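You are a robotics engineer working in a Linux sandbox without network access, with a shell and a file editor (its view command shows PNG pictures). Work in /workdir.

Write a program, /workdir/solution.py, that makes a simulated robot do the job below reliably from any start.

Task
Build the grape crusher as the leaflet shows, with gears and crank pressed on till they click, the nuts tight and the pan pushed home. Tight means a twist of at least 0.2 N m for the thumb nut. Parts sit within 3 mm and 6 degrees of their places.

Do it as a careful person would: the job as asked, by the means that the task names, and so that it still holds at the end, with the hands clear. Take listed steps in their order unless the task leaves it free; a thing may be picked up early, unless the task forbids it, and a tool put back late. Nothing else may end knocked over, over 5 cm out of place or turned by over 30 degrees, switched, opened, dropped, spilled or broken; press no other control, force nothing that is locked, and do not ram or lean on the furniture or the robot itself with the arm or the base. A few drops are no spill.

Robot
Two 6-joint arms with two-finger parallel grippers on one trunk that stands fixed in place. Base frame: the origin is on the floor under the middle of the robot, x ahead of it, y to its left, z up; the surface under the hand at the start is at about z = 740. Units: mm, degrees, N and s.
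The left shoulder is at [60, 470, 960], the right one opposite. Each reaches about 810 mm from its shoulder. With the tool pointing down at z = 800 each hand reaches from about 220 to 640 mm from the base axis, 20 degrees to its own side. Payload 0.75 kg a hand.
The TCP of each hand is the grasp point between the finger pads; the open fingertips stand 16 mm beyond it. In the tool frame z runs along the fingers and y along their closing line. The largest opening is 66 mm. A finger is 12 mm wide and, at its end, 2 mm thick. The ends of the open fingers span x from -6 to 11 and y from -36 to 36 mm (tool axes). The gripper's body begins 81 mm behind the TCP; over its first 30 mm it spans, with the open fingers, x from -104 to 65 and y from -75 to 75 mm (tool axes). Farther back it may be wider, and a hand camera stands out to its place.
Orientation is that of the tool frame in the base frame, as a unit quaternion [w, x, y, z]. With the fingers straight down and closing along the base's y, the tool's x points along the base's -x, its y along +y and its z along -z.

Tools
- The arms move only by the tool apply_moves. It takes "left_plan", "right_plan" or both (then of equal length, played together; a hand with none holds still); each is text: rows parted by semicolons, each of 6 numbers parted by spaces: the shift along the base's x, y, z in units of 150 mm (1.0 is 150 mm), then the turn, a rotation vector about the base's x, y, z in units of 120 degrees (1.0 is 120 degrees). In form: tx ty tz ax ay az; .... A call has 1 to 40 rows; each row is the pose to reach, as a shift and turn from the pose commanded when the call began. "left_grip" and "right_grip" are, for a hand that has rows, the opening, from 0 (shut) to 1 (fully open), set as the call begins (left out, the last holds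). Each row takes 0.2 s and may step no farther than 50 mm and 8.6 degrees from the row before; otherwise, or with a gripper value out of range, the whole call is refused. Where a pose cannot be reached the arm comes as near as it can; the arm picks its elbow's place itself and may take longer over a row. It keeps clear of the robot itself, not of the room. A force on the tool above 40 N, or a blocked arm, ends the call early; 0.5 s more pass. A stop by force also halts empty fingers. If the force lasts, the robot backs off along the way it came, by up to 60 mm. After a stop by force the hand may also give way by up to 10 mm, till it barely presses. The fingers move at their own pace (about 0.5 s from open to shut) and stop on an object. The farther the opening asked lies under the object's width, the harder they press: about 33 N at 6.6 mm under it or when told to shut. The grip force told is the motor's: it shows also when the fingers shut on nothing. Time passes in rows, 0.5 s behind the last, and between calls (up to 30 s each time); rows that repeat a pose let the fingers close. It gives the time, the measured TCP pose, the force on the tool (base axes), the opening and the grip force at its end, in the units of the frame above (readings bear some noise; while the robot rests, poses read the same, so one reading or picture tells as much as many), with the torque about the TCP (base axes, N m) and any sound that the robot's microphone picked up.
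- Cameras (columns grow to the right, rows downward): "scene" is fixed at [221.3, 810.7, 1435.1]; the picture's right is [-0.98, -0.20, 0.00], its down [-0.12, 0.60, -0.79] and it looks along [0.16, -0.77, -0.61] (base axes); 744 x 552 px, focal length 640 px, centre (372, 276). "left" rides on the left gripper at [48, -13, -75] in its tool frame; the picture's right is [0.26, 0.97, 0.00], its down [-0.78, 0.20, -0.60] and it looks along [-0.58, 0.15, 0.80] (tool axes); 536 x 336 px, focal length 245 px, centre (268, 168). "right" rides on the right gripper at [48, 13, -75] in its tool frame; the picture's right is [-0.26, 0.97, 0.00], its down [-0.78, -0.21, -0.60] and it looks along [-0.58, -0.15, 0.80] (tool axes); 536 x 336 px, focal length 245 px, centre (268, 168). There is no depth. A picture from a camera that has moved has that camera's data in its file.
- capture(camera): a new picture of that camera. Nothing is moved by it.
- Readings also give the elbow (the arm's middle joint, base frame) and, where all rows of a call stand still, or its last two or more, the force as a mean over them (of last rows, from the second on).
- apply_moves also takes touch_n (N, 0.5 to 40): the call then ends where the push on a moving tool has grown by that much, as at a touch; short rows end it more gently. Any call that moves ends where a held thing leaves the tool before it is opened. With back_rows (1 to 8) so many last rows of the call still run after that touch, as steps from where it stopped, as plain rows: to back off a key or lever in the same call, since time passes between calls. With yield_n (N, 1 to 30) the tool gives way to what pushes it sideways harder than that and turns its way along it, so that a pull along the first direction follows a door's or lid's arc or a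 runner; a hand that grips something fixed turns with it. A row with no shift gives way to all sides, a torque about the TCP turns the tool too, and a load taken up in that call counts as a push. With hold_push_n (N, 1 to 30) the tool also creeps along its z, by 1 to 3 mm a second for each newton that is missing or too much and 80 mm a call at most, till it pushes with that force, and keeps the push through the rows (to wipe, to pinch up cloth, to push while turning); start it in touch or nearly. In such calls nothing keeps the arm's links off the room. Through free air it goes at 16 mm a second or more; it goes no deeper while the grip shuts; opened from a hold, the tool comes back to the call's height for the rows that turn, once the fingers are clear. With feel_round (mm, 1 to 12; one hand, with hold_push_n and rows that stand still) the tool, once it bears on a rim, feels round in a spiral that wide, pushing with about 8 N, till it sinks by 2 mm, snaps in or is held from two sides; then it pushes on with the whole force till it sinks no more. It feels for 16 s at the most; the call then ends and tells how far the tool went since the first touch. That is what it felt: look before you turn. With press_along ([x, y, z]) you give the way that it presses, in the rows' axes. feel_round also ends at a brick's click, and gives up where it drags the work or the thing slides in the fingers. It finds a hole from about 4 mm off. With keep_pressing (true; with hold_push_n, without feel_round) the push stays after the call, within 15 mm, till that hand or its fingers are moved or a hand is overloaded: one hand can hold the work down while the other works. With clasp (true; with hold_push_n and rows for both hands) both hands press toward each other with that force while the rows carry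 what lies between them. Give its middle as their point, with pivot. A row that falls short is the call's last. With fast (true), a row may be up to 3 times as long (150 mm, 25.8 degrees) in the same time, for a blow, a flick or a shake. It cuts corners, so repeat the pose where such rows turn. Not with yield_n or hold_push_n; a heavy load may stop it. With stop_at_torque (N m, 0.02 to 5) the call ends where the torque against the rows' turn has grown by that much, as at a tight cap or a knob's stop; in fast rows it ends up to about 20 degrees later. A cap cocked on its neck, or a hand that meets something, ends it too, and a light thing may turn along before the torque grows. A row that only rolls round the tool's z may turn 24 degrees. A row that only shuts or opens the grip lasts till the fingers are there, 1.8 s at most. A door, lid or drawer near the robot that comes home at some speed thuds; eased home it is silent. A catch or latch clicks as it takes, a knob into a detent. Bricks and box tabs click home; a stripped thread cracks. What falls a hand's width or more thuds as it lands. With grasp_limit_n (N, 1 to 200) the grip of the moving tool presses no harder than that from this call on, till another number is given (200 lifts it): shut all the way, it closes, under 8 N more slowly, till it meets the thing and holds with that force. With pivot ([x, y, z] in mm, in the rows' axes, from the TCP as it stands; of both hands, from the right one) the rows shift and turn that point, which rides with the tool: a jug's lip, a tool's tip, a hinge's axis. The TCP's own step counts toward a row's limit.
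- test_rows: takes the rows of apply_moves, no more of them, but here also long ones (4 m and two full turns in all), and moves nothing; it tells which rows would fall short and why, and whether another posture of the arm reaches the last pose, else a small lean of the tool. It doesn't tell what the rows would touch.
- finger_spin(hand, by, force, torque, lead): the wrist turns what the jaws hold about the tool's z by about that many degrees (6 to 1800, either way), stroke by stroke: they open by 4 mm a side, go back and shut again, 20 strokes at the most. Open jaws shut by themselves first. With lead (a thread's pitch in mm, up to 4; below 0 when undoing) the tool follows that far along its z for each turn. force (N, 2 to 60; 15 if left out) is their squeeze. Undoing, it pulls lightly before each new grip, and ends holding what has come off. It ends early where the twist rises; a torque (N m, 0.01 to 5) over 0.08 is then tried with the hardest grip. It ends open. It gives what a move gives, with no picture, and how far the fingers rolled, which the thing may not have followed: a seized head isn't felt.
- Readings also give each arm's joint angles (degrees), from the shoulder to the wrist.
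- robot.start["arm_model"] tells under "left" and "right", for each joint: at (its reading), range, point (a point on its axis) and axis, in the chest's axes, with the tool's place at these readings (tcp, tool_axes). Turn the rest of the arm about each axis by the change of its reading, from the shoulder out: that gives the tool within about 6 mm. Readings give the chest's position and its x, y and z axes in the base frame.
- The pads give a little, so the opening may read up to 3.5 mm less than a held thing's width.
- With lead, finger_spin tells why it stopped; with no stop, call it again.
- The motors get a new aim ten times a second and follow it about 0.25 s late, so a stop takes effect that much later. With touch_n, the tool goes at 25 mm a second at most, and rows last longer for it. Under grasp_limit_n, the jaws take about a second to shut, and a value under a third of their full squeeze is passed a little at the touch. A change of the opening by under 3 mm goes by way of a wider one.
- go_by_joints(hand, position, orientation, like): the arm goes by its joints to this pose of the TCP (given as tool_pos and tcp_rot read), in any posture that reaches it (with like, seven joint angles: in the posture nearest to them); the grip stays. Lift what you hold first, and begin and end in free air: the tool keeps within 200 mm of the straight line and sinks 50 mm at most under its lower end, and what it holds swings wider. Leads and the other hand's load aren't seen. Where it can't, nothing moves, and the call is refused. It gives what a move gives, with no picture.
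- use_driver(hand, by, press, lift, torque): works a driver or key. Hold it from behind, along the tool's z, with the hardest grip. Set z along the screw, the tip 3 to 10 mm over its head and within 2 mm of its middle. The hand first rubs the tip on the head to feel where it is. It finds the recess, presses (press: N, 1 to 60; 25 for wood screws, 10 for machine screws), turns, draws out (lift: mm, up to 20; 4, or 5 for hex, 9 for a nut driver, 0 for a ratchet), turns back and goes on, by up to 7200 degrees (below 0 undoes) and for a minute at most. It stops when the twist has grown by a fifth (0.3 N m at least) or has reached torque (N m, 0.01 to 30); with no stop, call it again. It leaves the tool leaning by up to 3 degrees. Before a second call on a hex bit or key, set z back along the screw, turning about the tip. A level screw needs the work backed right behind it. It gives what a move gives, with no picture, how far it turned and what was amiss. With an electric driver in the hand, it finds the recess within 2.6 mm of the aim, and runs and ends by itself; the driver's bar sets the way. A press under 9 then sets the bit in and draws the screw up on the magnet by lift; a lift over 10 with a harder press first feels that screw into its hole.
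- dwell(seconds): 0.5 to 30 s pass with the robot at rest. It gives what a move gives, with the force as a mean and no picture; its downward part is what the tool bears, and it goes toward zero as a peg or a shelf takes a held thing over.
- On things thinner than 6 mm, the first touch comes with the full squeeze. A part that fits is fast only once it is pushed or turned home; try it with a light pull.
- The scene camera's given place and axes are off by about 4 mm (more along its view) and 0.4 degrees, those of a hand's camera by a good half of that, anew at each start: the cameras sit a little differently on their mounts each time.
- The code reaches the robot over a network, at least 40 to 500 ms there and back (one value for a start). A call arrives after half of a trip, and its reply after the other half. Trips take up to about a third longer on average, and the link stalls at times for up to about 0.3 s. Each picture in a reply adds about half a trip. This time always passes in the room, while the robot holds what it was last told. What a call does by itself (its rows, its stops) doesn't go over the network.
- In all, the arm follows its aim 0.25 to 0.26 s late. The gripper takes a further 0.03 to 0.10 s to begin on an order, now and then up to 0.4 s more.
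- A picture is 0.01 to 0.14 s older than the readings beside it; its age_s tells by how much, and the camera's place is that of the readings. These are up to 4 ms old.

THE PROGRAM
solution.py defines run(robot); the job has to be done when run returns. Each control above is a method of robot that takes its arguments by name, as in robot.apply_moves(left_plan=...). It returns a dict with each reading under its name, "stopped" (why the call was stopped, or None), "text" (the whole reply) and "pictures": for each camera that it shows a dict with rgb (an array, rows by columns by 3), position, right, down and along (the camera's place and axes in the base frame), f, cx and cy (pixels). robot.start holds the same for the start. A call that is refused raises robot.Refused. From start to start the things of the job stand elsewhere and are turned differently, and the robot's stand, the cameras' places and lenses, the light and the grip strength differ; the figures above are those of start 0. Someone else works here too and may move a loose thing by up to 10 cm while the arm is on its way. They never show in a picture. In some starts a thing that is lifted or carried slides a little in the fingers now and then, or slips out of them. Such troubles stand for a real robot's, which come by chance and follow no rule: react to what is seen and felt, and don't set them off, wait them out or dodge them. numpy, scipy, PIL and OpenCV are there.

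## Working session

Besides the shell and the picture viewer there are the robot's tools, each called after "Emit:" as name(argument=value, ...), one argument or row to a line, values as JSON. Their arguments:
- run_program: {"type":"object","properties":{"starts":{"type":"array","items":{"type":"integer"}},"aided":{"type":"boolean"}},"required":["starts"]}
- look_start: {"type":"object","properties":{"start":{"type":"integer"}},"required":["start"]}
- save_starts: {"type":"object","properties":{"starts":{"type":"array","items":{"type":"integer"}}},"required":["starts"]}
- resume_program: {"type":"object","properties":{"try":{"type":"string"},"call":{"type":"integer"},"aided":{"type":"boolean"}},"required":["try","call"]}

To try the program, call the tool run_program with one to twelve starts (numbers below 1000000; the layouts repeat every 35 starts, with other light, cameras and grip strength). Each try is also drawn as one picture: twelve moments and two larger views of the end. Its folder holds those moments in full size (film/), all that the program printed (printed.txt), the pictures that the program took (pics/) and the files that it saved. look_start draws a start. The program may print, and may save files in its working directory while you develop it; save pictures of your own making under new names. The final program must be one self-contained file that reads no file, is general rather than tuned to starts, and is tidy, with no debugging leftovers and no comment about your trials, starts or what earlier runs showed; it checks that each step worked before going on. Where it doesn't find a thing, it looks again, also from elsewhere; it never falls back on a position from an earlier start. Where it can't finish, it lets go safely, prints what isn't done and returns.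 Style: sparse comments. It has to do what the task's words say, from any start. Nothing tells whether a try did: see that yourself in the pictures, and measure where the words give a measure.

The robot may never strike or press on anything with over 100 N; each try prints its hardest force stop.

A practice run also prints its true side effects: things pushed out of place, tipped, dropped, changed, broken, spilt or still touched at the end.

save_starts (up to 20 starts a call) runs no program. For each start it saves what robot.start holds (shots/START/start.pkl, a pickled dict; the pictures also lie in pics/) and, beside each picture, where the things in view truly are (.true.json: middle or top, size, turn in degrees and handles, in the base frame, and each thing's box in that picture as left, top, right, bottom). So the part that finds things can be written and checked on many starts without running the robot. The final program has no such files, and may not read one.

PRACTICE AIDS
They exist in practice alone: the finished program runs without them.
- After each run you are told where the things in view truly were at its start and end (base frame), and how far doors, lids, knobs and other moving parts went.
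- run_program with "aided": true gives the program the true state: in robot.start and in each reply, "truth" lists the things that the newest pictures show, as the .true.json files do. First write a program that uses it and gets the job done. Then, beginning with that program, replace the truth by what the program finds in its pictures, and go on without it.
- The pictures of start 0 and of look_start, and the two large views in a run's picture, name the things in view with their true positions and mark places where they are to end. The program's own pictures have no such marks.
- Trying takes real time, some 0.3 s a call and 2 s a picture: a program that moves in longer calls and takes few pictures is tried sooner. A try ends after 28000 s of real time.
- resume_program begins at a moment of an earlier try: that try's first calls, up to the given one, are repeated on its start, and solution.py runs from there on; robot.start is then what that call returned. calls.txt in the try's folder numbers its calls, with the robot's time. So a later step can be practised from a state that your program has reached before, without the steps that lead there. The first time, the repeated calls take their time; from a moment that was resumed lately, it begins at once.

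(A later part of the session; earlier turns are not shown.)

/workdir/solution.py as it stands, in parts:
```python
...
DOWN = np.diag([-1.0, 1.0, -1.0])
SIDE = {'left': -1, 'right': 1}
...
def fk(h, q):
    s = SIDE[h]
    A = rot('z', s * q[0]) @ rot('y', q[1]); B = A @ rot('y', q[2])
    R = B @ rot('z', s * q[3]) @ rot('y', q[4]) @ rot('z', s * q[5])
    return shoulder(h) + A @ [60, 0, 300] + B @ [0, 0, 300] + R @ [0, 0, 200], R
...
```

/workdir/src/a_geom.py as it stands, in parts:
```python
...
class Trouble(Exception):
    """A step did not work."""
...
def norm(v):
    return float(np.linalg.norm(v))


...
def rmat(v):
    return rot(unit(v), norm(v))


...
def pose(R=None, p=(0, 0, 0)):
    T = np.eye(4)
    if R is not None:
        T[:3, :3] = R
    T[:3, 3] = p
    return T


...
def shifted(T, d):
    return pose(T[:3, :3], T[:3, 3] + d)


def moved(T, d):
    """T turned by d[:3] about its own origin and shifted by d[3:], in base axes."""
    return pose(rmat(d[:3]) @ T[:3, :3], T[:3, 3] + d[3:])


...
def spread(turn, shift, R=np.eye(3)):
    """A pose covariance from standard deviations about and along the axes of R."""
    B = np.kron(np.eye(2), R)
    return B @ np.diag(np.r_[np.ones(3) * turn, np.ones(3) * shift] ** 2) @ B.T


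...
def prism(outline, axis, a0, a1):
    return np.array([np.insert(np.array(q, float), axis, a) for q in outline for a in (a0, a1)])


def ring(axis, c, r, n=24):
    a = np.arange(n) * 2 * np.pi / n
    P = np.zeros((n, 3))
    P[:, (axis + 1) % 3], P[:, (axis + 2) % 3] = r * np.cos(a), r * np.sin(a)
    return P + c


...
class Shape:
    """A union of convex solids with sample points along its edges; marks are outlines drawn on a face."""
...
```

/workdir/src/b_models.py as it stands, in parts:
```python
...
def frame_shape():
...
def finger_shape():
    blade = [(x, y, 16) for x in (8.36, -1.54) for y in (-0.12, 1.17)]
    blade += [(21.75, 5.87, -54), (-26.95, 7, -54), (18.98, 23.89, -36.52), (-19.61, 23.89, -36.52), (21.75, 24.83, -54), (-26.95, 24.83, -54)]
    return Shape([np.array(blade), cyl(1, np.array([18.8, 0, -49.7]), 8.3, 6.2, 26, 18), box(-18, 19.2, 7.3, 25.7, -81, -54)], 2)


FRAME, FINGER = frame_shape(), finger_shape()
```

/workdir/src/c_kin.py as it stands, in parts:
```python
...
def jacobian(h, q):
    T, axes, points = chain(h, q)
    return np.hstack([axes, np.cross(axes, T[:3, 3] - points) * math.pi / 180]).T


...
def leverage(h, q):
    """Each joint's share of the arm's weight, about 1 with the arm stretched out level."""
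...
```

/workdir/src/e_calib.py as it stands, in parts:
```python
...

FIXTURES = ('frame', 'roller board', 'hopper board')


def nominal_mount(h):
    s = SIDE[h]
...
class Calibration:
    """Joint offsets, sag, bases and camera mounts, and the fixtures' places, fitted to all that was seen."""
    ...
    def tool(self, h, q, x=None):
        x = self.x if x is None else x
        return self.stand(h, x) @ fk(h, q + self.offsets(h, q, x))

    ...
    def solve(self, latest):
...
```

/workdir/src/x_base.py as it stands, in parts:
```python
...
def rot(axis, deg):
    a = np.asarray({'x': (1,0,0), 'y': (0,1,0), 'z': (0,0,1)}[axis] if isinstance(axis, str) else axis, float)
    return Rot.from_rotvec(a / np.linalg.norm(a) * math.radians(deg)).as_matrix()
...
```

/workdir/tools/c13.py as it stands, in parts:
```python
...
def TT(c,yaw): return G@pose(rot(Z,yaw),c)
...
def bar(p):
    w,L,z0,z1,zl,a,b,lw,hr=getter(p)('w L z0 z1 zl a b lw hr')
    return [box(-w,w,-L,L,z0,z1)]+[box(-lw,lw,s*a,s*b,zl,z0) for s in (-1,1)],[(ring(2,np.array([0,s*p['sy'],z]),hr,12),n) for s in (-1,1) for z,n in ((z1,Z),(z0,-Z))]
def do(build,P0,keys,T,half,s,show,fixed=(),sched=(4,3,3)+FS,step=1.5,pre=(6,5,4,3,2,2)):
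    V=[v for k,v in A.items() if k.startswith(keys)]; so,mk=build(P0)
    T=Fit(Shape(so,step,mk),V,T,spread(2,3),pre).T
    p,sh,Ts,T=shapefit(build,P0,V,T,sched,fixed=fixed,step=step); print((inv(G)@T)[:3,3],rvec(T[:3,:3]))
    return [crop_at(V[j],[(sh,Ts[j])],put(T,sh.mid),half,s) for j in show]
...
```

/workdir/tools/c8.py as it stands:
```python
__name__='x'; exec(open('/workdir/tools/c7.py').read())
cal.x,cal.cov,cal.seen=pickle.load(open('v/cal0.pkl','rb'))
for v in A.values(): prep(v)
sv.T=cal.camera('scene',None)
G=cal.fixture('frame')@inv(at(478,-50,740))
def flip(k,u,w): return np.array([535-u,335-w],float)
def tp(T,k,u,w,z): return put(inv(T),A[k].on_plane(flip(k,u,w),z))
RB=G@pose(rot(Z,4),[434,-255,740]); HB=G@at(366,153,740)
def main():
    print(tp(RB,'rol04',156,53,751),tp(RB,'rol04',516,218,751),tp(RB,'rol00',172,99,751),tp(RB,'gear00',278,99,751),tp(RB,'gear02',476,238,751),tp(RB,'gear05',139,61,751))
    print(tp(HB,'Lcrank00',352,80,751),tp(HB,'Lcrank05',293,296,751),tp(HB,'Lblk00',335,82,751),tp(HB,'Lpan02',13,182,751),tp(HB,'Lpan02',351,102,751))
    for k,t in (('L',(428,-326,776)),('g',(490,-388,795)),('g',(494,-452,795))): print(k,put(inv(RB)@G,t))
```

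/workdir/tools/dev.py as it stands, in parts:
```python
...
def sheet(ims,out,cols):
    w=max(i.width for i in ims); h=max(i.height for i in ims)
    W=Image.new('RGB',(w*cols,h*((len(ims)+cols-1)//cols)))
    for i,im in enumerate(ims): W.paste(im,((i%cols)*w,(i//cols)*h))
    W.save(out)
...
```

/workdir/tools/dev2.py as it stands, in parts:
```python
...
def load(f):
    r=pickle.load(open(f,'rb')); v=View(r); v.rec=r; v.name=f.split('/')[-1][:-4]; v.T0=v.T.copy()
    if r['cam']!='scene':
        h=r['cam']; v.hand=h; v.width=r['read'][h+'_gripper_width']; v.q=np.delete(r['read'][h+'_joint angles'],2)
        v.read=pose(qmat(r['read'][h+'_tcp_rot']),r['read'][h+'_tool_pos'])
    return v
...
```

View /workdir/v/a.png

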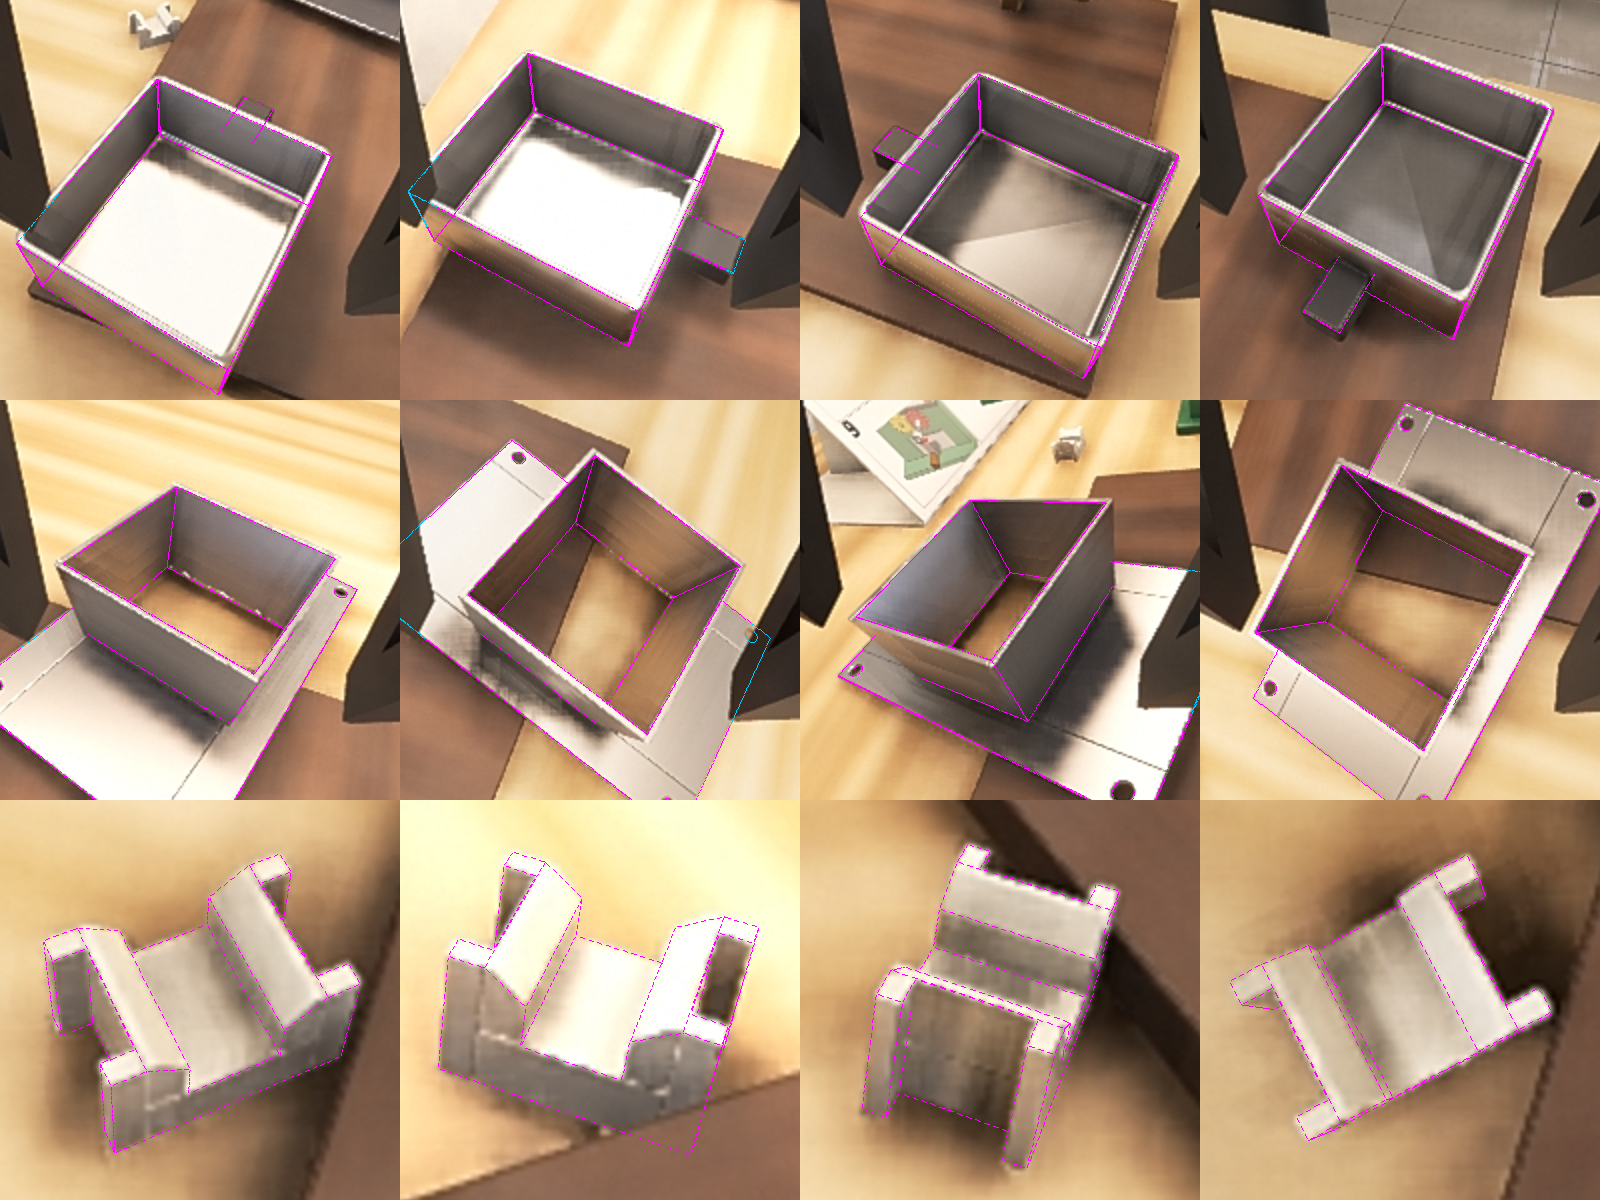

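```bash
cd /workdir && cat > tools/c14.py <<'E'
exec(open('/workdir/tools/c13.py').read().split("if __name__")[0])
F2=(1.2,1,1,.8,.8,.7,.7,.7,.6,.6)
ims=do(pan,dict(L=50,W=44.5,H=21.7,t=2,r=4,hw=7.5,h0=-6,h1=6,hl=24,b=2),('Lpan',),G@pose(rmat([.43,.55,171.2]),[335.8,317.9,772]),30,7,(),fixed=['t','r','b'],sched=F2,pre=(2,1.5,1))
V=[v for k,v in A.items() if k[:4]=='Lpan']
do(hop,dict(a=57,b=90,t=1.5,ia=39.5,ib=33,oa=44.9,ob=42,H=48.5,w=1.7,hr=3.7,sx=50,sy=80),('Lhop',),G@pose(rmat([-5.47,4.52,-104.27]),[597.7,259.3,751.5]),100,2,(),sched=F2,pre=(2,1.5,1),fixed=['w','t'])
ims=do(nut,dict(r=13,h=8,z0=-3,cr=7,br=3),('nut','rol0','gear05'),TT([315,-414,748],0),40,5,(1,2),fixed=['cr'],step=1)
ims+=do(nut,dict(r=13,h=8,z0=-3,cr=7,br=3),('rol0','gear0'),TT([554,-347,759],0),20,10,(2,7),fixed=['cr'],step=1)
for R in (rot(Y,90),):
  ims+=do(bar,dict(w=7,L=90,z0=-1,z1=9,zl=-9,a=11,b=31,lw=6,hr=3.7,sy=80),('bar2','gear0','rol0'),TT([664,-437,747],-4)@pose(R),40,5,(0,1),step=2)
for R in (rot(Y,90),rot(Y,-90),np.eye(3),rot(Y,180)):
  V=[v for k,v in A.items() if k[:4]=='bar0']; so,mk=bar(dict(w=7,L=90,z0=-1,z1=9,zl=-9,a=11,b=31,lw=6,hr=3.7,sy=80)); print(Fit(Shape(so,2,mk),V,TT([443,-521,749],86)@pose(R),spread(2,3),(4,3,2,1.5,1,1)).support)
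ims+=do(bar,dict(w=7,L=90,z0=-1,z1=9,zl=-9,a=11,b=31,lw=6,hr=3.7,sy=80),('bar0','gear0','nut'),TT([443,-521,749],86),100,2,(0,2),step=2)
sheet(ims,'v/a.png',4)
E
time python tools/c14.py
```

```text
{'L': 49.6, 'W': 44.3, 'H': 21.0, 't': 2.0, 'r': 4.0, 'hw': 8.2, 'h0': -8.6, 'h1': 5.0, 'hl': 23.7, 'b': 2.0} [0.81 0.66 0.81 0.78 0.82] [ 0.33  0.4  -0.1   0.18  0.17  1.76]
[336.07 318.35 773.47] [  1.84  -0.47 170.94]
{'a': 56.9, 'b': 90.4, 't': 1.5, 'ia': 38.6, 'ib': 33.1, 'oa': 44.8, 'ob': 42.0, 'H': 47.3, 'w': 1.7, 'hr': 3.7, 'sx': 50.2, 'sy': 80.4} [0.83 0.77 0.83 0.77] [-0.01  0.25 -0.04  0.05  0.01  0.67]
[597.8  259.35 751.55] [  -5.48    4.57 -104.24]
{'r': 12.9, 'h': 8.3, 'z0': -2.5, 'cr': 7.0, 'br': 3.1} [0.78 0.89 0.9  0.9  0.   0.86 0.89 0.9 ] [-0.02  0.19  1.3  -0.08  0.02 -0.32]
[ 314.72 -414.94  747.54] [-0.1  -0.07  1.64]
{'r': 12.9, 'h': 7.6, 'z0': -3.5, 'cr': 7.0, 'br': 2.9} [0.85 0.8  0.9  0.   0.9  0.9  0.89 0.87 0.   0.74 0.9 ] [ 0.29 -0.65 -1.3   0.13 -0.04  0.53]
[ 554.51 -347.34  758.77] [ 0.93 -0.67 -1.09]
{'w': 6.7, 'L': 89.9, 'z0': -0.9, 'z1': 7.7, 'zl': -9.9, 'a': 11.4, 'b': 30.8, 'lw': 5.0, 'hr': 3.0, 'sy': 80.4} [0.91 0.9  0.89 0.89 0.87 0.91 0.   0.88 0.8  0.   0.75 0.  ] [-0.13 -0.98 -0.1  -0.08  0.11  0.61]
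[ 665.38 -437.74  746.36] [ 2.92 88.24 -3.06]
0.5483551182009163
0.46176290219893945
0.8298579384866537
0.5289223455481582
{'w': 7.0, 'L': 90.0, 'z0': 0.2, 'z1': 8.5, 'zl': -8.5, 'a': 11.4, 'b': 30.7, 'lw': 5.6, 'hr': 3.6, 'sy': 80.2} [0.85 0.87 0.78 0.87 0.87 0.84 0.   0.84 0.87 0.87 0.88 0.87] [ 1.28 -0.16  0.04 -0.04  0.15  0.09]
[ 442.81 -522.32  749.26] [-0.56  0.77 86.12]
real	0m3.465s
user	0m3.560s
sys	0m0.184s
```

View /workdir/v/a.png

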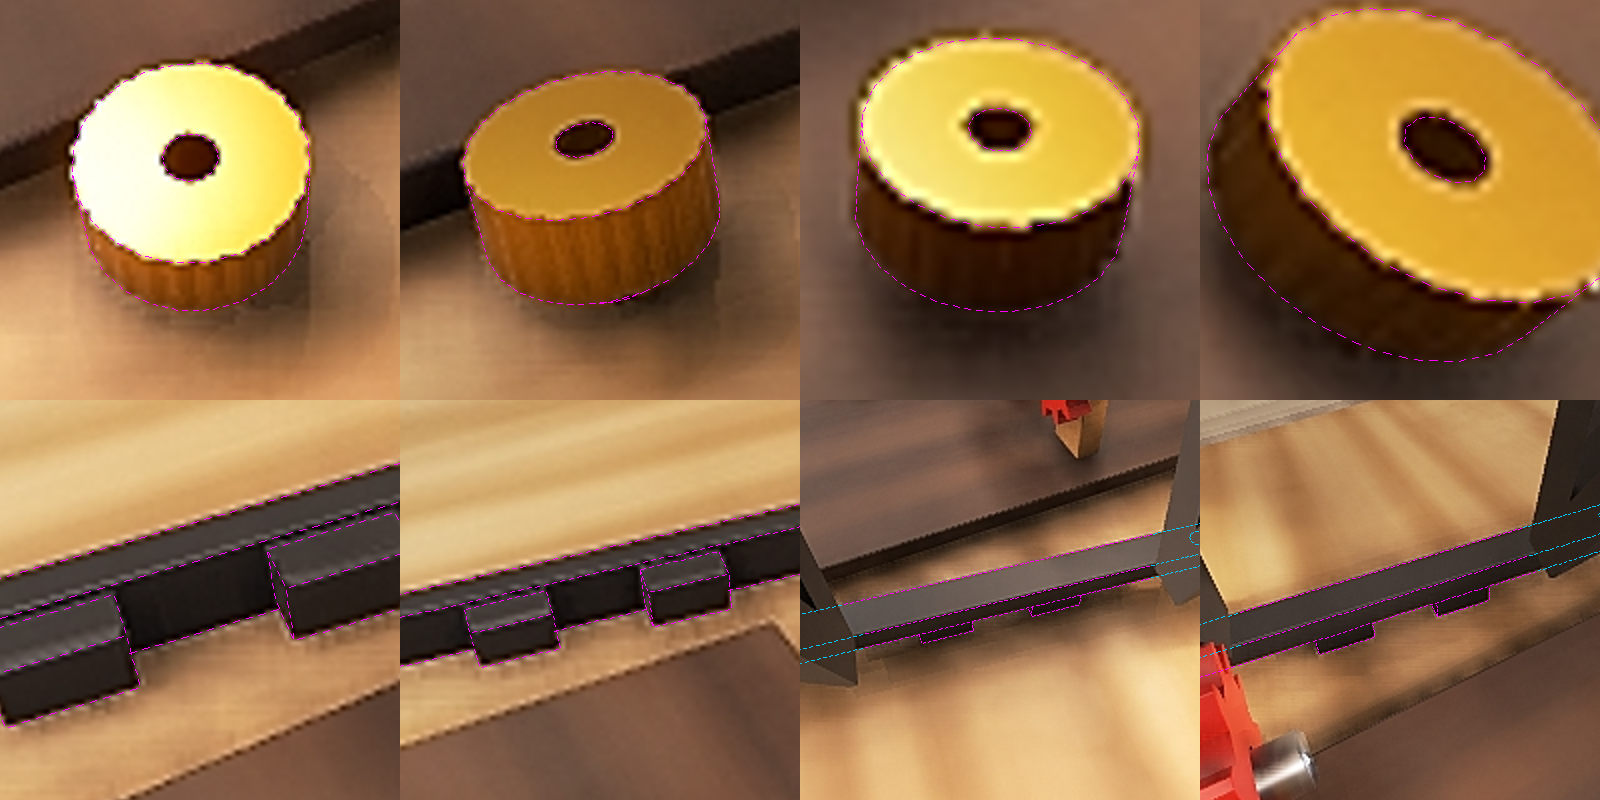

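```bash
cd /workdir && python - <<'E'
s=open('/workdir/src/b_models.py').read()
s=s.replace('''FRAME, FINGER = frame_shape(), finger_shape()
''','''def roller_board_shape():
    S = [box(-119.7, 179.5, -227.3, 31.7, 0, 10.5)]
    for x, y in itertools.product((-50, 50), (0, -70)):
        S.append(box(x - 4, x + 4, y - 14, y + 14, 10.5, 30))
        S += [prism([(y + t * 14, 30), (y + t * 5.6, 30), (y + t * 5.6, 36), (y + t * 7.8, 40.7), (y + t * 14, 40.7)], 0, x - 4, x + 4) for t in (-1, 1)]
    for y in (-136.1, -200.1):
        S += [box(50.3, 61.7, y - 10.8, y + 10.8, 10.5, 69.5), cyl(0, np.array([0, y, 56.3]), 3.3, 30.5, 50.3, 12)]
    return Shape(S, 4)


def hopper_board_shape():
    return Shape([box(-76, 223.3, -41.7, 217.5, 0, 10.5), box(23.6, 35.3, -10.8, 10.8, 10.5, 95), cyl(0, Z * 82, 3.3, 2, 23.6, 12)], 4)


def pan_shape():
    S = [box(-48, 48, -42.4, 42.4, -21.6, -19.6), box(-73.6, -49.8, -8, 8, -7, 7)]
    for s in (-1, 1):
        S += [box(s * 47.8, s * 49.8, -40.4, 40.4, -21.6, 21.6), box(-45.8, 45.8, s * 42.4, s * 44.4, -21.6, 21.6)]
        S += [prism(np.array([(49.8, 40.4), (48.6, 43.2), (45.8, 44.4), (45.8, 42.4), (47.8, 40.4)]) * [s, t], 2, -21.6, 21.6) for t in (-1, 1)]
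    return Shape(S, 3)


def hopper_shape():
    S, rims = [], ((38.6, 33.1, 1.7), (44.8, 42, 47.8))
    for s in (-1, 1):
        S += [box(s * 38.6, s * 57, -90.2, 90.2, 0, 1.7), box(-38.6, 38.6, s * 33.1, s * 90.2, 0, 1.7)]
        S.append(np.array([(s * (x + d), t * (y + d), z) for x, y, z in rims for d in (0, 1.7) for t in (-1, 1)]))
        S.append(np.array([(t * (x + d), s * (y + d), z) for x, y, z in rims for d in (0, 1.7) for t in (-1, 1)]))
    return Shape(S, 3, [(ring(2, np.array([x, y, 1.7]), 3.7, 12), Z) for x, y in STUDS])


def block_shape():
    S = [box(-9, 9, -10, 10, -8.3, -0.9)]
    for s in (-1, 1):
        S.append(prism([(s * 10, -0.9), (s * 5.4, -0.9), (s * 5.4, 4.8), (s * 10, 8.3)], 0, -9, 9))
        S += [box(t * 9, t * 6.4, s * 10, s * 13.9, -8.3, 8.3) for t in (-1, 1)]
    return Shape(S, 1.5)


def roller_shape(tip, radius):
    o = np.zeros(3)
    return Shape([cyl(0, o, 19.6, -39.6, 39.6, 32), cyl(0, o, 5, -60.3, 60, 16), cyl(0, o, radius, -tip, -60.3, 16)], 3)


def bar_shape():
    holes = [(ring(2, np.array([0, y, z]), 3.6, 12), n) for y in (-80, 80) for z, n in ((9, Z), (0.5, -Z))]
    return Shape([box(-7, 7, -90, 90, 0.5, 9)] + [box(-5.4, 5.4, s * 11.4, s * 30.7, -9, 0.5) for s in (-1, 1)], 3, holes)


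def gear_shape(bore):
    tooth = prism([(16.8, 2.9), (21, 1.7), (23.4, 0.8), (23.4, -0.8), (21, -1.7), (16.8, -2.9)], 0, -5.35, 5.35)
    S = [cyl(0, np.zeros(3), 17.8, -5.35, 5.35)] + [tooth @ rot(X, 30 * k).T for k in range(12)]
    return Shape(S, 2.5, [(ring(0, s * 5.35 * X, bore, 16), s * X) for s in (-1, 1)])


def crank_shape():
    knob = np.vstack([cyl(0, Z * -46.3, 8.7, -30.2, -8.8, 16), cyl(0, Z * -46.3, 7, -35.2, -2.8, 16)])
    S = [cyl(0, np.zeros(3), 10.6, -9.2, 9.2), box(-2.8, 4.8, -6.6, 6.6, -51.2, 0), knob]
    return Shape(S, 2, [(ring(0, s * 9.2 * X, 6, 16), s * X) for s in (-1, 1)])


def nut_shape():
    o = np.zeros(3)
    return Shape([cyl(2, o, 12.9, -3, 8), cyl(2, o, 6.5, -8, -3, 16)], 2, [(ring(2, s * 8 * Z, 3, 12), s * Z) for s in (-1, 1)])


STUDS = list(itertools.product((50, -50), (80, -80)))
FRAME, FINGER = frame_shape(), finger_shape()
FIXTURES = {'frame': FRAME, 'roller board': roller_board_shape(), 'hopper board': hopper_board_shape()}
SHAPES = {'pan': pan_shape(), 'hopper': hopper_shape(), 'block': block_shape(), 'bar': bar_shape(), 'nut': nut_shape(),
          'short roller': roller_shape(70.3, 4.1), 'long roller': roller_shape(90.5, 4.8),
          'yellow gear': gear_shape(5), 'red gear': gear_shape(5.9), 'crank': crank_shape()}
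''')
open('/workdir/src/b_models.py','w').write(s)
s=open('/workdir/src/e_calib.py').read()
s=s.replace("FIXTURES = ('frame', 'roller board', 'hopper board')\n\n\n","")
open('/workdir/src/e_calib.py','w').write(s)
E
cat > src/f_arm.py <<'E'


# ---------------------------------------------------------------- moving an arm

class Arm:
    """One arm. Its joints stick within a band round their command, so commands lead the way of each joint."""

    def __init__(self, link, h, cal):
        self.link, self.h, self.cal = link, h, cal
        self.held = None
        self.read()
        self.aim, self.centre, self.way = self.q.copy(), np.zeros(6), np.zeros(6)

    def read(self):
        r, h = self.link.last, self.h
        w, x, y, z = r[h + '_tcp_rot']
        T = pose(Rotation.from_quat([x, y, z, w]).as_matrix(), r[h + '_tool_pos'])
        q = np.delete(np.array(r[h + '_joint angles'], float), 2)
        weight = np.repeat([1 / 0.04, 1 / 0.12], 3)
        J = jacobian(h, q) * weight[:, None]
        self.q = q + np.linalg.solve(J.T @ J + np.eye(6) / 0.08 ** 2, J.T @ (gap(T, fk(h, q)) * weight))
        self.force, self.torque = np.array(r[h + '_force']), np.array(r[h + '_wrist_torque'])
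        self.width = r[h + '_gripper_width']

    @property
    def T(self):
        return self.cal.tool(self.h, self.q)

    def band(self, q):
        return np.array([0.27, 0.25 + 0.5 * abs(leverage(self.h, q)[1]), 0.45, 0.15, 0.14, 0.17])

    def joints(self, T, near=None):
        near = self.q if near is None else near
        found = self.cal.joints(self.h, T, reach=604.5, margin=0.5)
        if not found:
            raise Trouble('out of reach')
        return min(found, key=lambda q: np.abs(q - near).sum())

    def send(self, aims, grip=None, **options):
        """Plays joint commands as rows; returns why it stopped early, or None."""
        for k in range(0, len(aims), 40):
            start = fk(self.h, self.aim)
            rows = [gap(fk(self.h, q), start) for q in aims[k:k + 40]]
            options[self.h + '_plan'] = '; '.join(' '.join('%.6f' % v for v in np.r_[d[3:] / 150, d[:3] / 120]) for d in rows)
            if grip is not None:
                options[self.h + '_grip'] = float(np.clip(grip / 66, 0, 1))
            reply = self.link.call('apply_moves', **options)
            self.aim = aims[k:k + 40][-1].copy()
            stop = reply['stopped'] or ('out of reach' if 'out of reach' in reply['text'] else None)
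            if stop:
                self.aim, self.way = self.q.copy(), np.zeros(6)
                return stop
        return None

    def rows(self, marks, step, turn):
        """Cuts a path through joint commands into rows of at most step mm and turn degrees."""
        out, last = [], self.aim
        for q in marks:
            size = np.abs(q - last).max()
            probe = [fk(self.h, last + (q - last) * t) for t in np.linspace(0, 1, 2 + int(size / 15))]
            gaps = np.array([gap(a, b) for a, b in zip(probe[1:], probe)]) * (len(probe) - 1)
            n = max(1, math.ceil(max(np.linalg.norm(gaps[:, 3:], axis=1).max() / step, np.linalg.norm(gaps[:, :3], axis=1).max() / turn, size / 14)))
            out += [last + (q - last) * (i + 1) / n for i in range(n)]
            last = q
        return out

    def follow(self, path, step=45.0, turn=8.0, rest=1, learn=True, **options):
        """Moves the joints through the path."""
        before, last, way, marks = self.q, self.q, self.way, []
        for q in path:
            way = np.clip(way + (q - last) / 0.04, -1, 1)
            lead = self.band(q) * way - self.centre
            if np.abs(q - last).max() > 1:
                marks.append(last + (q - last) / np.abs(q - last).max() * 0.3 + lead)
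            marks.append(q + lead)
            before, last = last, q
        start = self.q
        stop = self.send(self.rows(marks, step, turn) + marks[-1:] * rest, **options)
        if not stop:
            self.way = way
            if learn:
                self.learn(start if len(path) == 1 else before, last)
        return stop

    def learn(self, before, target):
        """Takes the middle of each joint's band from where the joint came to rest."""
        band, lag = self.band(self.q), self.q - self.aim
        went = (self.q - before) * self.way > 0.025
        stuck = ~went & ((target - self.q) * self.way > 0.025) & (np.abs(self.way) == 1)
        self.centre = np.where(went | stuck, lag + (band + 0.04 * stuck) * self.way, self.centre)

    def line(self, T, pace=4.0):
        """The joints along the straight way to T."""
        start, path = self.T, []
        d = gap(T, start)
        n = max(1, math.ceil(max(norm(d[3:]) / pace, norm(d[:3]) / (pace / 2))))
        for i in range(n):
            path.append(self.joints(moved(start, d * (i + 1) / n), path[-1] if path else None))
        return path

    def reach(self, T, tolerance=0.4, tries=6, **options):
        """Corrects in small steps till the tool is at T."""
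        for _ in range(tries):
            d = gap(T, self.T)
            if norm(d[3:]) < tolerance and norm(d[:3]) < tolerance:
                return True
            if self.follow([self.joints(T)], rest=0 if norm(d[3:]) < 4 else 1, **options):
                return False
        return False

    def wait(self, seconds=0.5):
        self.link.call('dwell', seconds=seconds)


class Link:
    """The robot's controls and its latest readings."""

    def __init__(self, robot):
        self.robot, self.last, self.arms = robot, robot.start, {}

    def call(self, name, **options):
        reply = getattr(self.robot, name)(**options)
        if 'left_tool_pos' in reply:
            self.last = reply
            for arm in self.arms.values():
                arm.read()
        return reply
E
cat > src/t1.py <<'E'

import pickle
def toolR(az, tilt, roll):
    return rot([math.sin(math.radians(az)), -math.cos(math.radians(az)), 0], tilt) @ rot(Z, roll) @ DOWN
def run(robot):
    link = Link(robot); cal = Calibration(np.eye(4)); L = []
    link.arms = {h: Arm(link, h, cal) for h in SIDE}
    a = link.arms['right']; rng = np.random.default_rng(1)
    f0 = a.follow
    def follow(path, **k):
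        r = f0(path, **k); L.append((tag, path[-1], a.q.copy(), a.aim.copy(), a.centre.copy(), a.way.copy(), gap(a.T, fk('right', path[-1])), link.last['time'], a.force, r)); return r
    a.follow = follow
    for p, R in (([520, -130, 960.], toolR(40, 30, 0)), ([330, -330, 920.], DOWN), ([600, -60, 950.], toolR(40, 40, 20)), ([450, -200, 950.], toolR(0, 20, 80))):
        T = pose(R, p); tag = 'go'; a.follow([a.joints(T)], rest=2)
        tag = 'reach'; a.reach(T, .3, 8)
        for k in range(3):
            T = shifted(T, rng.normal(0, 1.2, 3)); tag = 'fix%d' % k; a.reach(T, .3, 8)
        for k in range(3):
            T = shifted(T, -Z * 6); tag = 'down'; a.follow(a.line(T, 3), rest=0)
        T = shifted(T, Z * 18); tag = 'up'; a.follow(a.line(T, 6), rest=0)
        tag = 'wait'; a.wait(2); L.append((tag, a.q, a.q.copy(), a.aim.copy(), a.centre.copy(), a.way.copy(), gap(a.T, T), link.last['time'], a.force, None))
        tag = 'reach'; a.reach(T, .3, 8)
        T = shifted(T, X * 10); tag = 'fwd'; a.follow(a.line(T, 3), rest=0)
    pickle.dump(L, open('log.pkl', 'wb'))
E
cat src/[a-k]_*.py src/t1.py > solution.py; python -c "exec(open('/workdir/solution.py').read())"
```

```text
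(no output)
```

Emit:
run_program(
  starts=[0,1],
)

```text
start 0: the program ran to its end; ended at 191 s after 178 calls; force stops 0; side effects: none; picture: runs/010_start0/film.png
truly, at the start (base frame, mm): mash pan middle [348.0, 315.0, 773.0], turned 81.0 degrees; bearing block middle [623.0, 59.0, 748.0], turned 89.0 degrees; bearing block middle [349.0, -38.0, 748.0], turned 29.0 degrees; bearing block middle [442.0, 83.0, 748.0], turned -59.0 degrees; bearing block middle [472.0, 389.0, 748.0], turned -45.0 degrees; short shaft roller middle [434.0, -255.0, 776.0], turned -86.0 degrees; long shaft roller middle [428.0, -326.0, 776.0], turned -86.0 degrees; clamp bar middle [443.0, -521.0, 749.0], turned 176.0 degrees; clamp bar middle [664.0, -437.0, 747.0], turned -94.0 degrees; hopper middle [601.0, 258.0, 775.0], turned -15.0 degrees; gear middle [490.0, -388.0, 795.0], turned -86.0 degrees; gear middle [494.0, -452.0, 795.0], turned -86.0 degrees; crank middle [366.0, 153.0, 798.0], turned -90.0 degrees; thumb nut middle [304.0, -232.0, 748.0], turned -22.0 degrees; thumb nut middle [560.0, -285.0, 759.0], turned -61.0 degrees; thumb nut middle [315.0, -414.0, 748.0], turned 32.0 degrees
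truly, at the end (base frame, mm): mash pan middle [348.0, 315.0, 773.0], turned 81.0 degrees; bearing block middle [623.0, 59.0, 748.0], turned 89.0 degrees; bearing block middle [349.0, -38.0, 748.0], turned 29.0 degrees; bearing block middle [442.0, 83.0, 748.0], turned -59.0 degrees; bearing block middle [472.0, 389.0, 748.0], turned -45.0 degrees; short shaft roller middle [434.0, -255.0, 776.0], turned -86.0 degrees; long shaft roller middle [428.0, -326.0, 776.0], turned -86.0 degrees; clamp bar middle [443.0, -521.0, 749.0], turned 176.0 degrees; clamp bar middle [664.0, -437.0, 747.0], turned -94.0 degrees; hopper middle [601.0, 258.0, 775.0], turned -15.0 degrees; gear middle [490.0, -388.0, 795.0], turned -86.0 degrees; gear middle [494.0, -452.0, 795.0], turned -86.0 degrees; crank middle [366.0, 153.0, 798.0], turned -90.0 degrees; thumb nut middle [304.0, -232.0, 748.0], turned -22.0 degrees; thumb nut middle [315.0, -414.0, 748.0], turned 32.0 degrees; thumb nut middle [554.0, -347.0, 759.0], turned 27.0 degrees

start 1: the program ran to its end; ended at 171 s after 184 calls; force stops 0; side effects: none; picture: runs/010_start1/film.png
truly, at the start (base frame, mm): mash pan middle [360.0, 218.0, 773.0], turned 62.0 degrees; bearing block middle [385.0, -182.0, 748.0], turned -125.0 degrees; bearing block middle [485.0, -16.0, 749.0], turned -16.0 degrees; bearing block middle [370.0, -103.0, 748.0], turned -151.0 degrees; bearing block middle [512.0, 282.0, 754.0], turned 90.0 degrees; short shaft roller middle [468.0, -344.0, 776.0], turned -92.0 degrees; long shaft roller middle [456.0, -413.0, 776.0], turned -92.0 degrees; clamp bar middle [442.0, -275.0, 749.0], turned -178.0 degrees; clamp bar middle [665.0, -358.0, 749.0], turned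 86.0 degrees; hopper middle [561.0, 136.0, 776.0], turned 7.0 degrees; gear middle [512.0, -481.0, 795.0], turned -92.0 degrees; gear middle [510.0, -545.0, 795.0], turned -92.0 degrees; crank middle [382.0, 52.0, 798.0], turned -90.0 degrees; thumb nut middle [306.0, -510.0, 748.0], turned -43.0 degrees; thumb nut middle [311.0, -571.0, 748.0], turned 134.0 degrees; thumb nut middle [589.0, -495.0, 759.0], turned -79.0 degrees
truly, at the end (base frame, mm): mash pan middle [360.0, 218.0, 773.0], turned 62.0 degrees; bearing block middle [385.0, -182.0, 748.0], turned -125.0 degrees; bearing block middle [485.0, -16.0, 749.0], turned -16.0 degrees; bearing block middle [370.0, -103.0, 748.0], turned -151.0 degrees; bearing block middle [512.0, 282.0, 754.0], turned 90.0 degrees; short shaft roller middle [468.0, -344.0, 776.0], turned -92.0 degrees; long shaft roller middle [456.0, -413.0, 776.0], turned -92.0 degrees; clamp bar middle [442.0, -275.0, 749.0], turned -178.0 degrees; clamp bar middle [665.0, -358.0, 749.0], turned 86.0 degrees; hopper middle [561.0, 136.0, 776.0], turned 7.0 degrees; crank middle [382.0, 52.0, 798.0], turned -90.0 degrees; thumb nut middle [306.0, -510.0, 748.0], turned -43.0 degrees; thumb nut middle [311.0, -571.0, 748.0], turned 134.0 degrees; crusher frame middle [515.0, -150.0, 811.0], turned -90.0 degrees; roller board middle [500.0, -443.0, 775.0], turned -92.0 degrees; hopper board middle [457.0, 141.0, 787.0], turned -90.0 degrees
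```

```bash
cd /workdir && cat > tools/lg.py <<'E'
import pickle,sys,numpy as np
np.set_printoptions(precision=2,suppress=True,linewidth=200,floatmode='fixed',sign=' ')
L=pickle.load(open(sys.argv[1],'rb')); a,b=int(sys.argv[2]),int(sys.argv[3])
for tag,t,q,aim,c,w,e,tm,F,r in L[a:b]:
    print('%-5s'%tag,'err',q-t,'lag',q-aim,''.join('+' if x>.9 else '-' if x<-.9 else '.' for x in w),np.round(e[3:],1),r or '')
E
python tools/lg.py runs/010_start1/log.pkl 0 52
```

```text
go    err [-0.03  0.21  1.17  0.32 -0.98 -0.25] lag [ 0.24 -0.38  1.62  0.17 -0.84 -0.08] -+-+-- [-2.00 -1.00 -8.40] 
reach err [-0.05  0.25 -0.06 -0.24  0.52  0.31] lag [-0.01  1.05  1.57  0.24 -0.60 -0.11] .---++ [-0.50 -1.60 -3.00] 
reach err [-0.04  0.20 -0.03 -0.11  0.24  0.23] lag [-0.33  1.22  0.92 -0.17 -0.08  0.46] +-.+-- [-0.10 -0.90 -2.30] 
reach err [-0.02 -0.07 -0.09  0.38 -0.22 -0.59] lag [-0.33  1.14  0.58  0.21 -0.29 -0.13] +-++-- [ 0.50  1.20  1.80] 
reach err [ 0.02 -0.17  0.23 -0.27 -0.07  0.01] lag [-0.29 -0.08  0.84  0.24 -0.64 -0.46] +.+-++ [-0.30 -0.90  0.20] 
reach err [-0.00 -0.11  0.15 -0.02 -0.15  0.11] lag [-0.18 -0.16  1.89 -0.08 -0.79 -0.30] .+-++. [-0.10 -0.20  0.40] 
reach err [-0.01 -0.10  0.12  0.01 -0.15  0.09] lag [-0.22 -0.26  2.01 -0.08 -0.90  0.08] .+-++- [-0.00 -0.10  0.50] 
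reach err [ 0.01 -0.09  0.04  0.03 -0.23  0.10] lag [-0.26 -0.31  2.06 -0.01 -1.09  0.14] ++-.+- [ 0.30  0.40  1.00] 
reach err [ 0.01 -0.09 -0.17  0.16  0.23 -0.08] lag [-0.20 -0.36  1.88  0.22 -0.81  0.02] .+-.+- [-0.30  0.50  1.70] 
fix0  err [-0.04 -0.19  0.11  0.09 -0.20 -0.10] lag [-0.32 -0.51  2.00  0.31 -0.80 -0.42] ++--.+ [ 0.20 -0.10  1.40] 
fix0  err [-0.02  0.06 -0.02  0.04 -0.15 -0.05] lag [-0.30 -0.45  1.98  0.36 -1.16 -0.46] ++--++ [ 0.50  0.20 -0.20] 
fix0  err [-0.03  0.01 -0.04 -0.09  0.47  0.23] lag [-0.32  0.42  1.77  0.26 -0.69 -0.23] +..-++ [-0.70 -1.10 -0.70] 
fix0  err [-0.03  0.07 -0.16  0.17 -0.27 -0.01] lag [-0.30  0.63  1.22  0.14 -0.69  0.10] +..+-- [ 1.20  1.00  0.90] 
fix0  err [-0.02  0.02 -0.07 -0.08  0.20  0.01] lag [-0.28  0.76  1.01  0.35 -0.77  0.07] +-+-+. [-0.00 -0.50 -0.10] 
fix0  err [-0.01  0.02 -0.13 -0.09 -0.19  0.01] lag [-0.27  0.78  0.88 -0.03 -0.68  0.11] +-++-- [ 1.10  0.40  1.00] 
fix0  err [-0.03  0.02 -0.01  0.12 -0.01 -0.10] lag [-0.30  0.78  0.91  0.12 -0.97 -0.00] +-+++- [ 0.10  0.00 -0.10] 
fix1  err [-0.15  0.14  0.19 -0.13  0.11  0.13] lag [-0.40  0.90  1.10  0.29 -0.86 -0.21] +-+-++ [ 0.10 -2.10 -2.90] 
fix1  err [-0.05  0.09 -0.48 -0.20  0.25  0.18] lag [-0.46  0.95  1.52 -0.21 -0.33  0.30] +--+-- [ 1.60 -0.10  1.90] 
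fix1  err [ 0.03 -0.04  0.22  0.35 -0.40 -0.40] lag [-0.43  0.91  0.85  0.18 -0.77 -0.14] +-++-- [-0.50  1.10 -0.40] 
fix1  err [ 0.05  0.00  0.18  0.02 -0.24  0.01] lag [-0.17  0.35  1.92  0.50 -1.29 -0.47] ..--++ [-0.30  0.40 -0.80] 
fix1  err [ 0.03  0.03  0.03 -0.05  0.39  0.07] lag [ 0.12  0.40  1.95  0.44 -0.90 -0.35] -.--+. [-1.20 -0.60 -1.20] 
fix1  err [ 0.04 -0.01 -0.13  0.01 -0.21 -0.10] lag [ 0.16  0.80  1.82  0.25 -0.83 -0.16] -.-.-- [ 0.70  1.00  1.40] 
fix1  err [ 0.02 -0.03  0.17  0.05  0.21 -0.12] lag [ 0.13  0.58  1.09  0.34 -0.90 -0.62] -.+.++ [-1.30 -0.50 -1.20] 
fix1  err [ 0.02 -0.03 -0.05 -0.27 -0.13  0.13] lag [ 0.13  0.11  1.94  0.18 -0.75 -0.46] -.---+ [ 0.80 -0.10  0.90] 
fix2  err [ 0.16  0.02 -0.05 -0.06 -0.15  0.42] lag [-0.27  0.31  1.51 -0.19 -1.18 -0.03] +..+++ [-0.30  1.50  0.30] 
fix2  err [ 0.16 -0.04  0.03  0.20  0.08  0.16] lag [ 0.43  0.58  1.07  0.01 -1.11  0.47] -.+++- [-1.50  1.50  0.10] 
fix2  err [-0.09  0.01 -0.04  0.08  0.08 -0.15] lag [ 0.30  0.01  1.36  0.39 -0.76  0.32] -..--- [ 0.40 -0.60  0.00] 
fix2  err [-0.11 -0.01  0.00 -0.52  0.11  0.15] lag [-0.35  0.18  1.08 -0.13 -0.72  0.13] +.+--+ [ 1.10 -2.10 -0.10] 
fix2  err [-0.01  0.00 -0.06 -0.03  0.09  0.21] lag [-0.32 -0.01  1.05 -0.45 -0.67  0.68] +.++-- [ 0.10 -0.10  0.20] 
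down  err [ 0.02 -0.05 -0.42  0.29  0.30  0.00] lag [-0.30 -0.39  0.65 -0.16 -0.41  0.64] ++++-- [ 0.20  1.30  2.90] 
down  err [ 0.03 -0.15  0.37  0.17 -0.39 -0.80] lag [-0.16 -0.54  1.07  0.31 -0.81 -0.16] .++--- [-0.80  0.30 -0.30] 
down  err [ 0.01 -0.00 -0.24 -0.27  0.12  0.29] lag [ 0.03 -0.50  0.82 -0.00 -0.69 -0.21] .++--+ [ 0.90  0.00  1.40] 
up    err [ 0.02  0.45 -0.06  0.32  0.53  0.11] lag [ 0.13  1.14  1.71  0.02 -0.44  0.24] .--++- [-1.70  0.00 -5.00] 
wait  err [ 0.00  0.00  0.00  0.00  0.00  0.00] lag [ 0.12  1.07  1.62 -0.08 -0.45  0.26] .--++- [-1.20 -0.00 -3.70] 
reach err [ 0.00  0.04 -0.13 -0.03 -0.30  0.21] lag [ 0.17  1.14  0.67  0.29 -0.45  0.41] .-+--- [ 1.20  0.80  1.00] 
reach err [-0.01 -0.11  0.16 -0.46 -0.33  0.19] lag [ 0.17  1.03  0.88 -0.30 -1.06  0.56] .-+.+- [ 1.00 -0.90  0.50] 
reach err [ 0.01 -0.13 -0.14  0.09  0.35  0.11] lag [ 0.11 -0.29  1.64 -0.39 -0.67  0.63] .+-++- [-0.60  0.00  1.60] 
reach err [ 0.01 -0.14  0.12  0.10 -0.35 -0.40] lag [ 0.19 -0.39  0.85  0.01 -0.74  0.22] .++--- [ 0.30  0.50  1.20] 
reach err [ 0.01 -0.11  0.15  0.16  0.12 -0.32] lag [ 0.23 -0.45  1.90  0.13 -0.90 -0.44] -+--++ [-1.10 -0.20 -0.10] 
reach err [-0.01  0.09 -0.07 -0.41 -0.08  0.54] lag [ 0.21 -0.36  1.80 -0.33 -0.70  0.10] -+---+ [ 1.10 -0.60 -0.40] 
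reach err [-0.02  0.10 -0.09  0.57  0.45 -0.21] lag [ 0.14  0.93  0.95 -0.05 -0.53  0.23] .-.++- [-1.50  0.50 -1.10] 
reach err [-0.02  0.04 -0.05  0.46 -0.32 -0.27] lag [-0.01  0.93  0.85  0.70 -0.57 -0.38] .-+--+ [ 0.40  1.40  0.50] 
fwd   err [ 0.11 -0.25  0.35 -0.44 -0.17  0.19] lag [ 0.33 -0.52  2.10  0.26 -1.02  0.19] -+--+- [-0.80 -0.60  0.40] 
go    err [-0.18 -0.91 -0.96 -0.07  1.25 -0.16] lag [ 0.15 -0.39  0.24  0.19  0.23 -0.01] --+-+- [ 2.20 -0.20  9.30] 
reach err [-0.19 -0.01  0.32  0.41 -0.61 -0.06] lag [-0.58 -1.27  0.56  0.33 -0.09 -0.40] +++.-+ [ 0.10  0.30 -1.40] 
reach err [-0.01  0.15 -0.07 -0.24  0.43 -0.03] lag [-0.55 -1.12  1.39  0.35  0.06 -0.43] ++--++ [-0.70 -1.20 -0.50] 
reach err [ 0.09  0.12 -0.12 -0.11  0.04  0.02] lag [-0.46 -0.13  0.52 -0.05  0.37 -0.41] +-.+-+ [ 0.40  0.40 -0.10] 
reach err [ 0.04  0.10 -0.10  0.21 -0.09 -0.04] lag [ 0.13 -0.03  0.39  0.16  0.29 -0.37] --++-. [ 0.30  1.10 -0.10] 
reach err [-0.01 -0.21 -0.04  0.08 -0.16  0.05] lag [ 0.12 -0.24  0.40  0.53 -0.15 -0.36] --+-++ [ 0.70  0.60  1.30] 
reach err [-0.01 -0.07 -0.03 -0.43  0.08  0.06] lag [ 0.04 -1.18  0.36  0.10 -0.03 -0.07] .++-+. [ 0.60 -1.20  0.50] 
reach err [-0.02  0.09 -0.04 -0.04 -0.15  0.11] lag [-0.03 -1.09  0.36 -0.24  0.10  0.10] .+++-- [ 0.70  0.10 -0.30] 
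reach err [-0.02  0.22 -0.03  0.15  0.54  0.13] lag [-0.16 -0.01  0.37 -0.09  0.36  0.18] .-+++- [-1.80 -0.50 -1.00] 
```

```bash
cd /workdir && cat > tools/lg2.py <<'E'
import pickle,sys,numpy as np,cv2
W=np.full((4*250,6*300,3),255,np.uint8)
r=0
for f in sys.argv[1:]:
    L=pickle.load(open(f,'rb')); seg=[i for i,l in enumerate(L) if l[0]=='go']+[len(L)]
    for a,b in list(zip(seg,seg[1:]))[:2]:
        q=np.array([l[2] for l in L[a:b]]); aim=np.array([l[3] for l in L[a:b]])
        print(q[0].round(0))
        for j in range(6):
            pre=aim[1:,j]-q[:-1,j]; post=aim[1:,j]-q[1:,j]; c=np.median(post)
            o=np.array([j*300+150,r*250+125])
            cv2.line(W,(o[0]-140,o[1]),(o[0]+140,o[1]),(200,200,200)); cv2.line(W,(o[0],o[1]-120),(o[0],o[1]+120),(200,200,200))
            cv2.line(W,(o[0]-110,o[1]+110),(o[0]+110,o[1]-110),(200,200,255))
            for t in (-1,-.5,.5,1): cv2.line(W,(int(o[0]+t*110),o[1]-3),(int(o[0]+t*110),o[1]+3),(0,0,0))
            for x,y in zip(pre-c,post-c): cv2.circle(W,(int(o[0]+np.clip(x,-1.3,1.3)*110),int(o[1]-np.clip(y,-1.1,1.1)*110)),2,(0,0,0),-1)
        r+=1
cv2.imwrite('v/a.png',W)
E
python tools/lg2.py runs/010_start0/log.pkl runs/010_start1/log.pkl
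```

```text
[36. 25. 80.  3. 45. 34.]
[ 28.  -5. 122.   0.  62.  28.]
[36. 25. 80.  3. 45. 34.]
[ 27.  -5. 121.  -0.  63.  27.]
```

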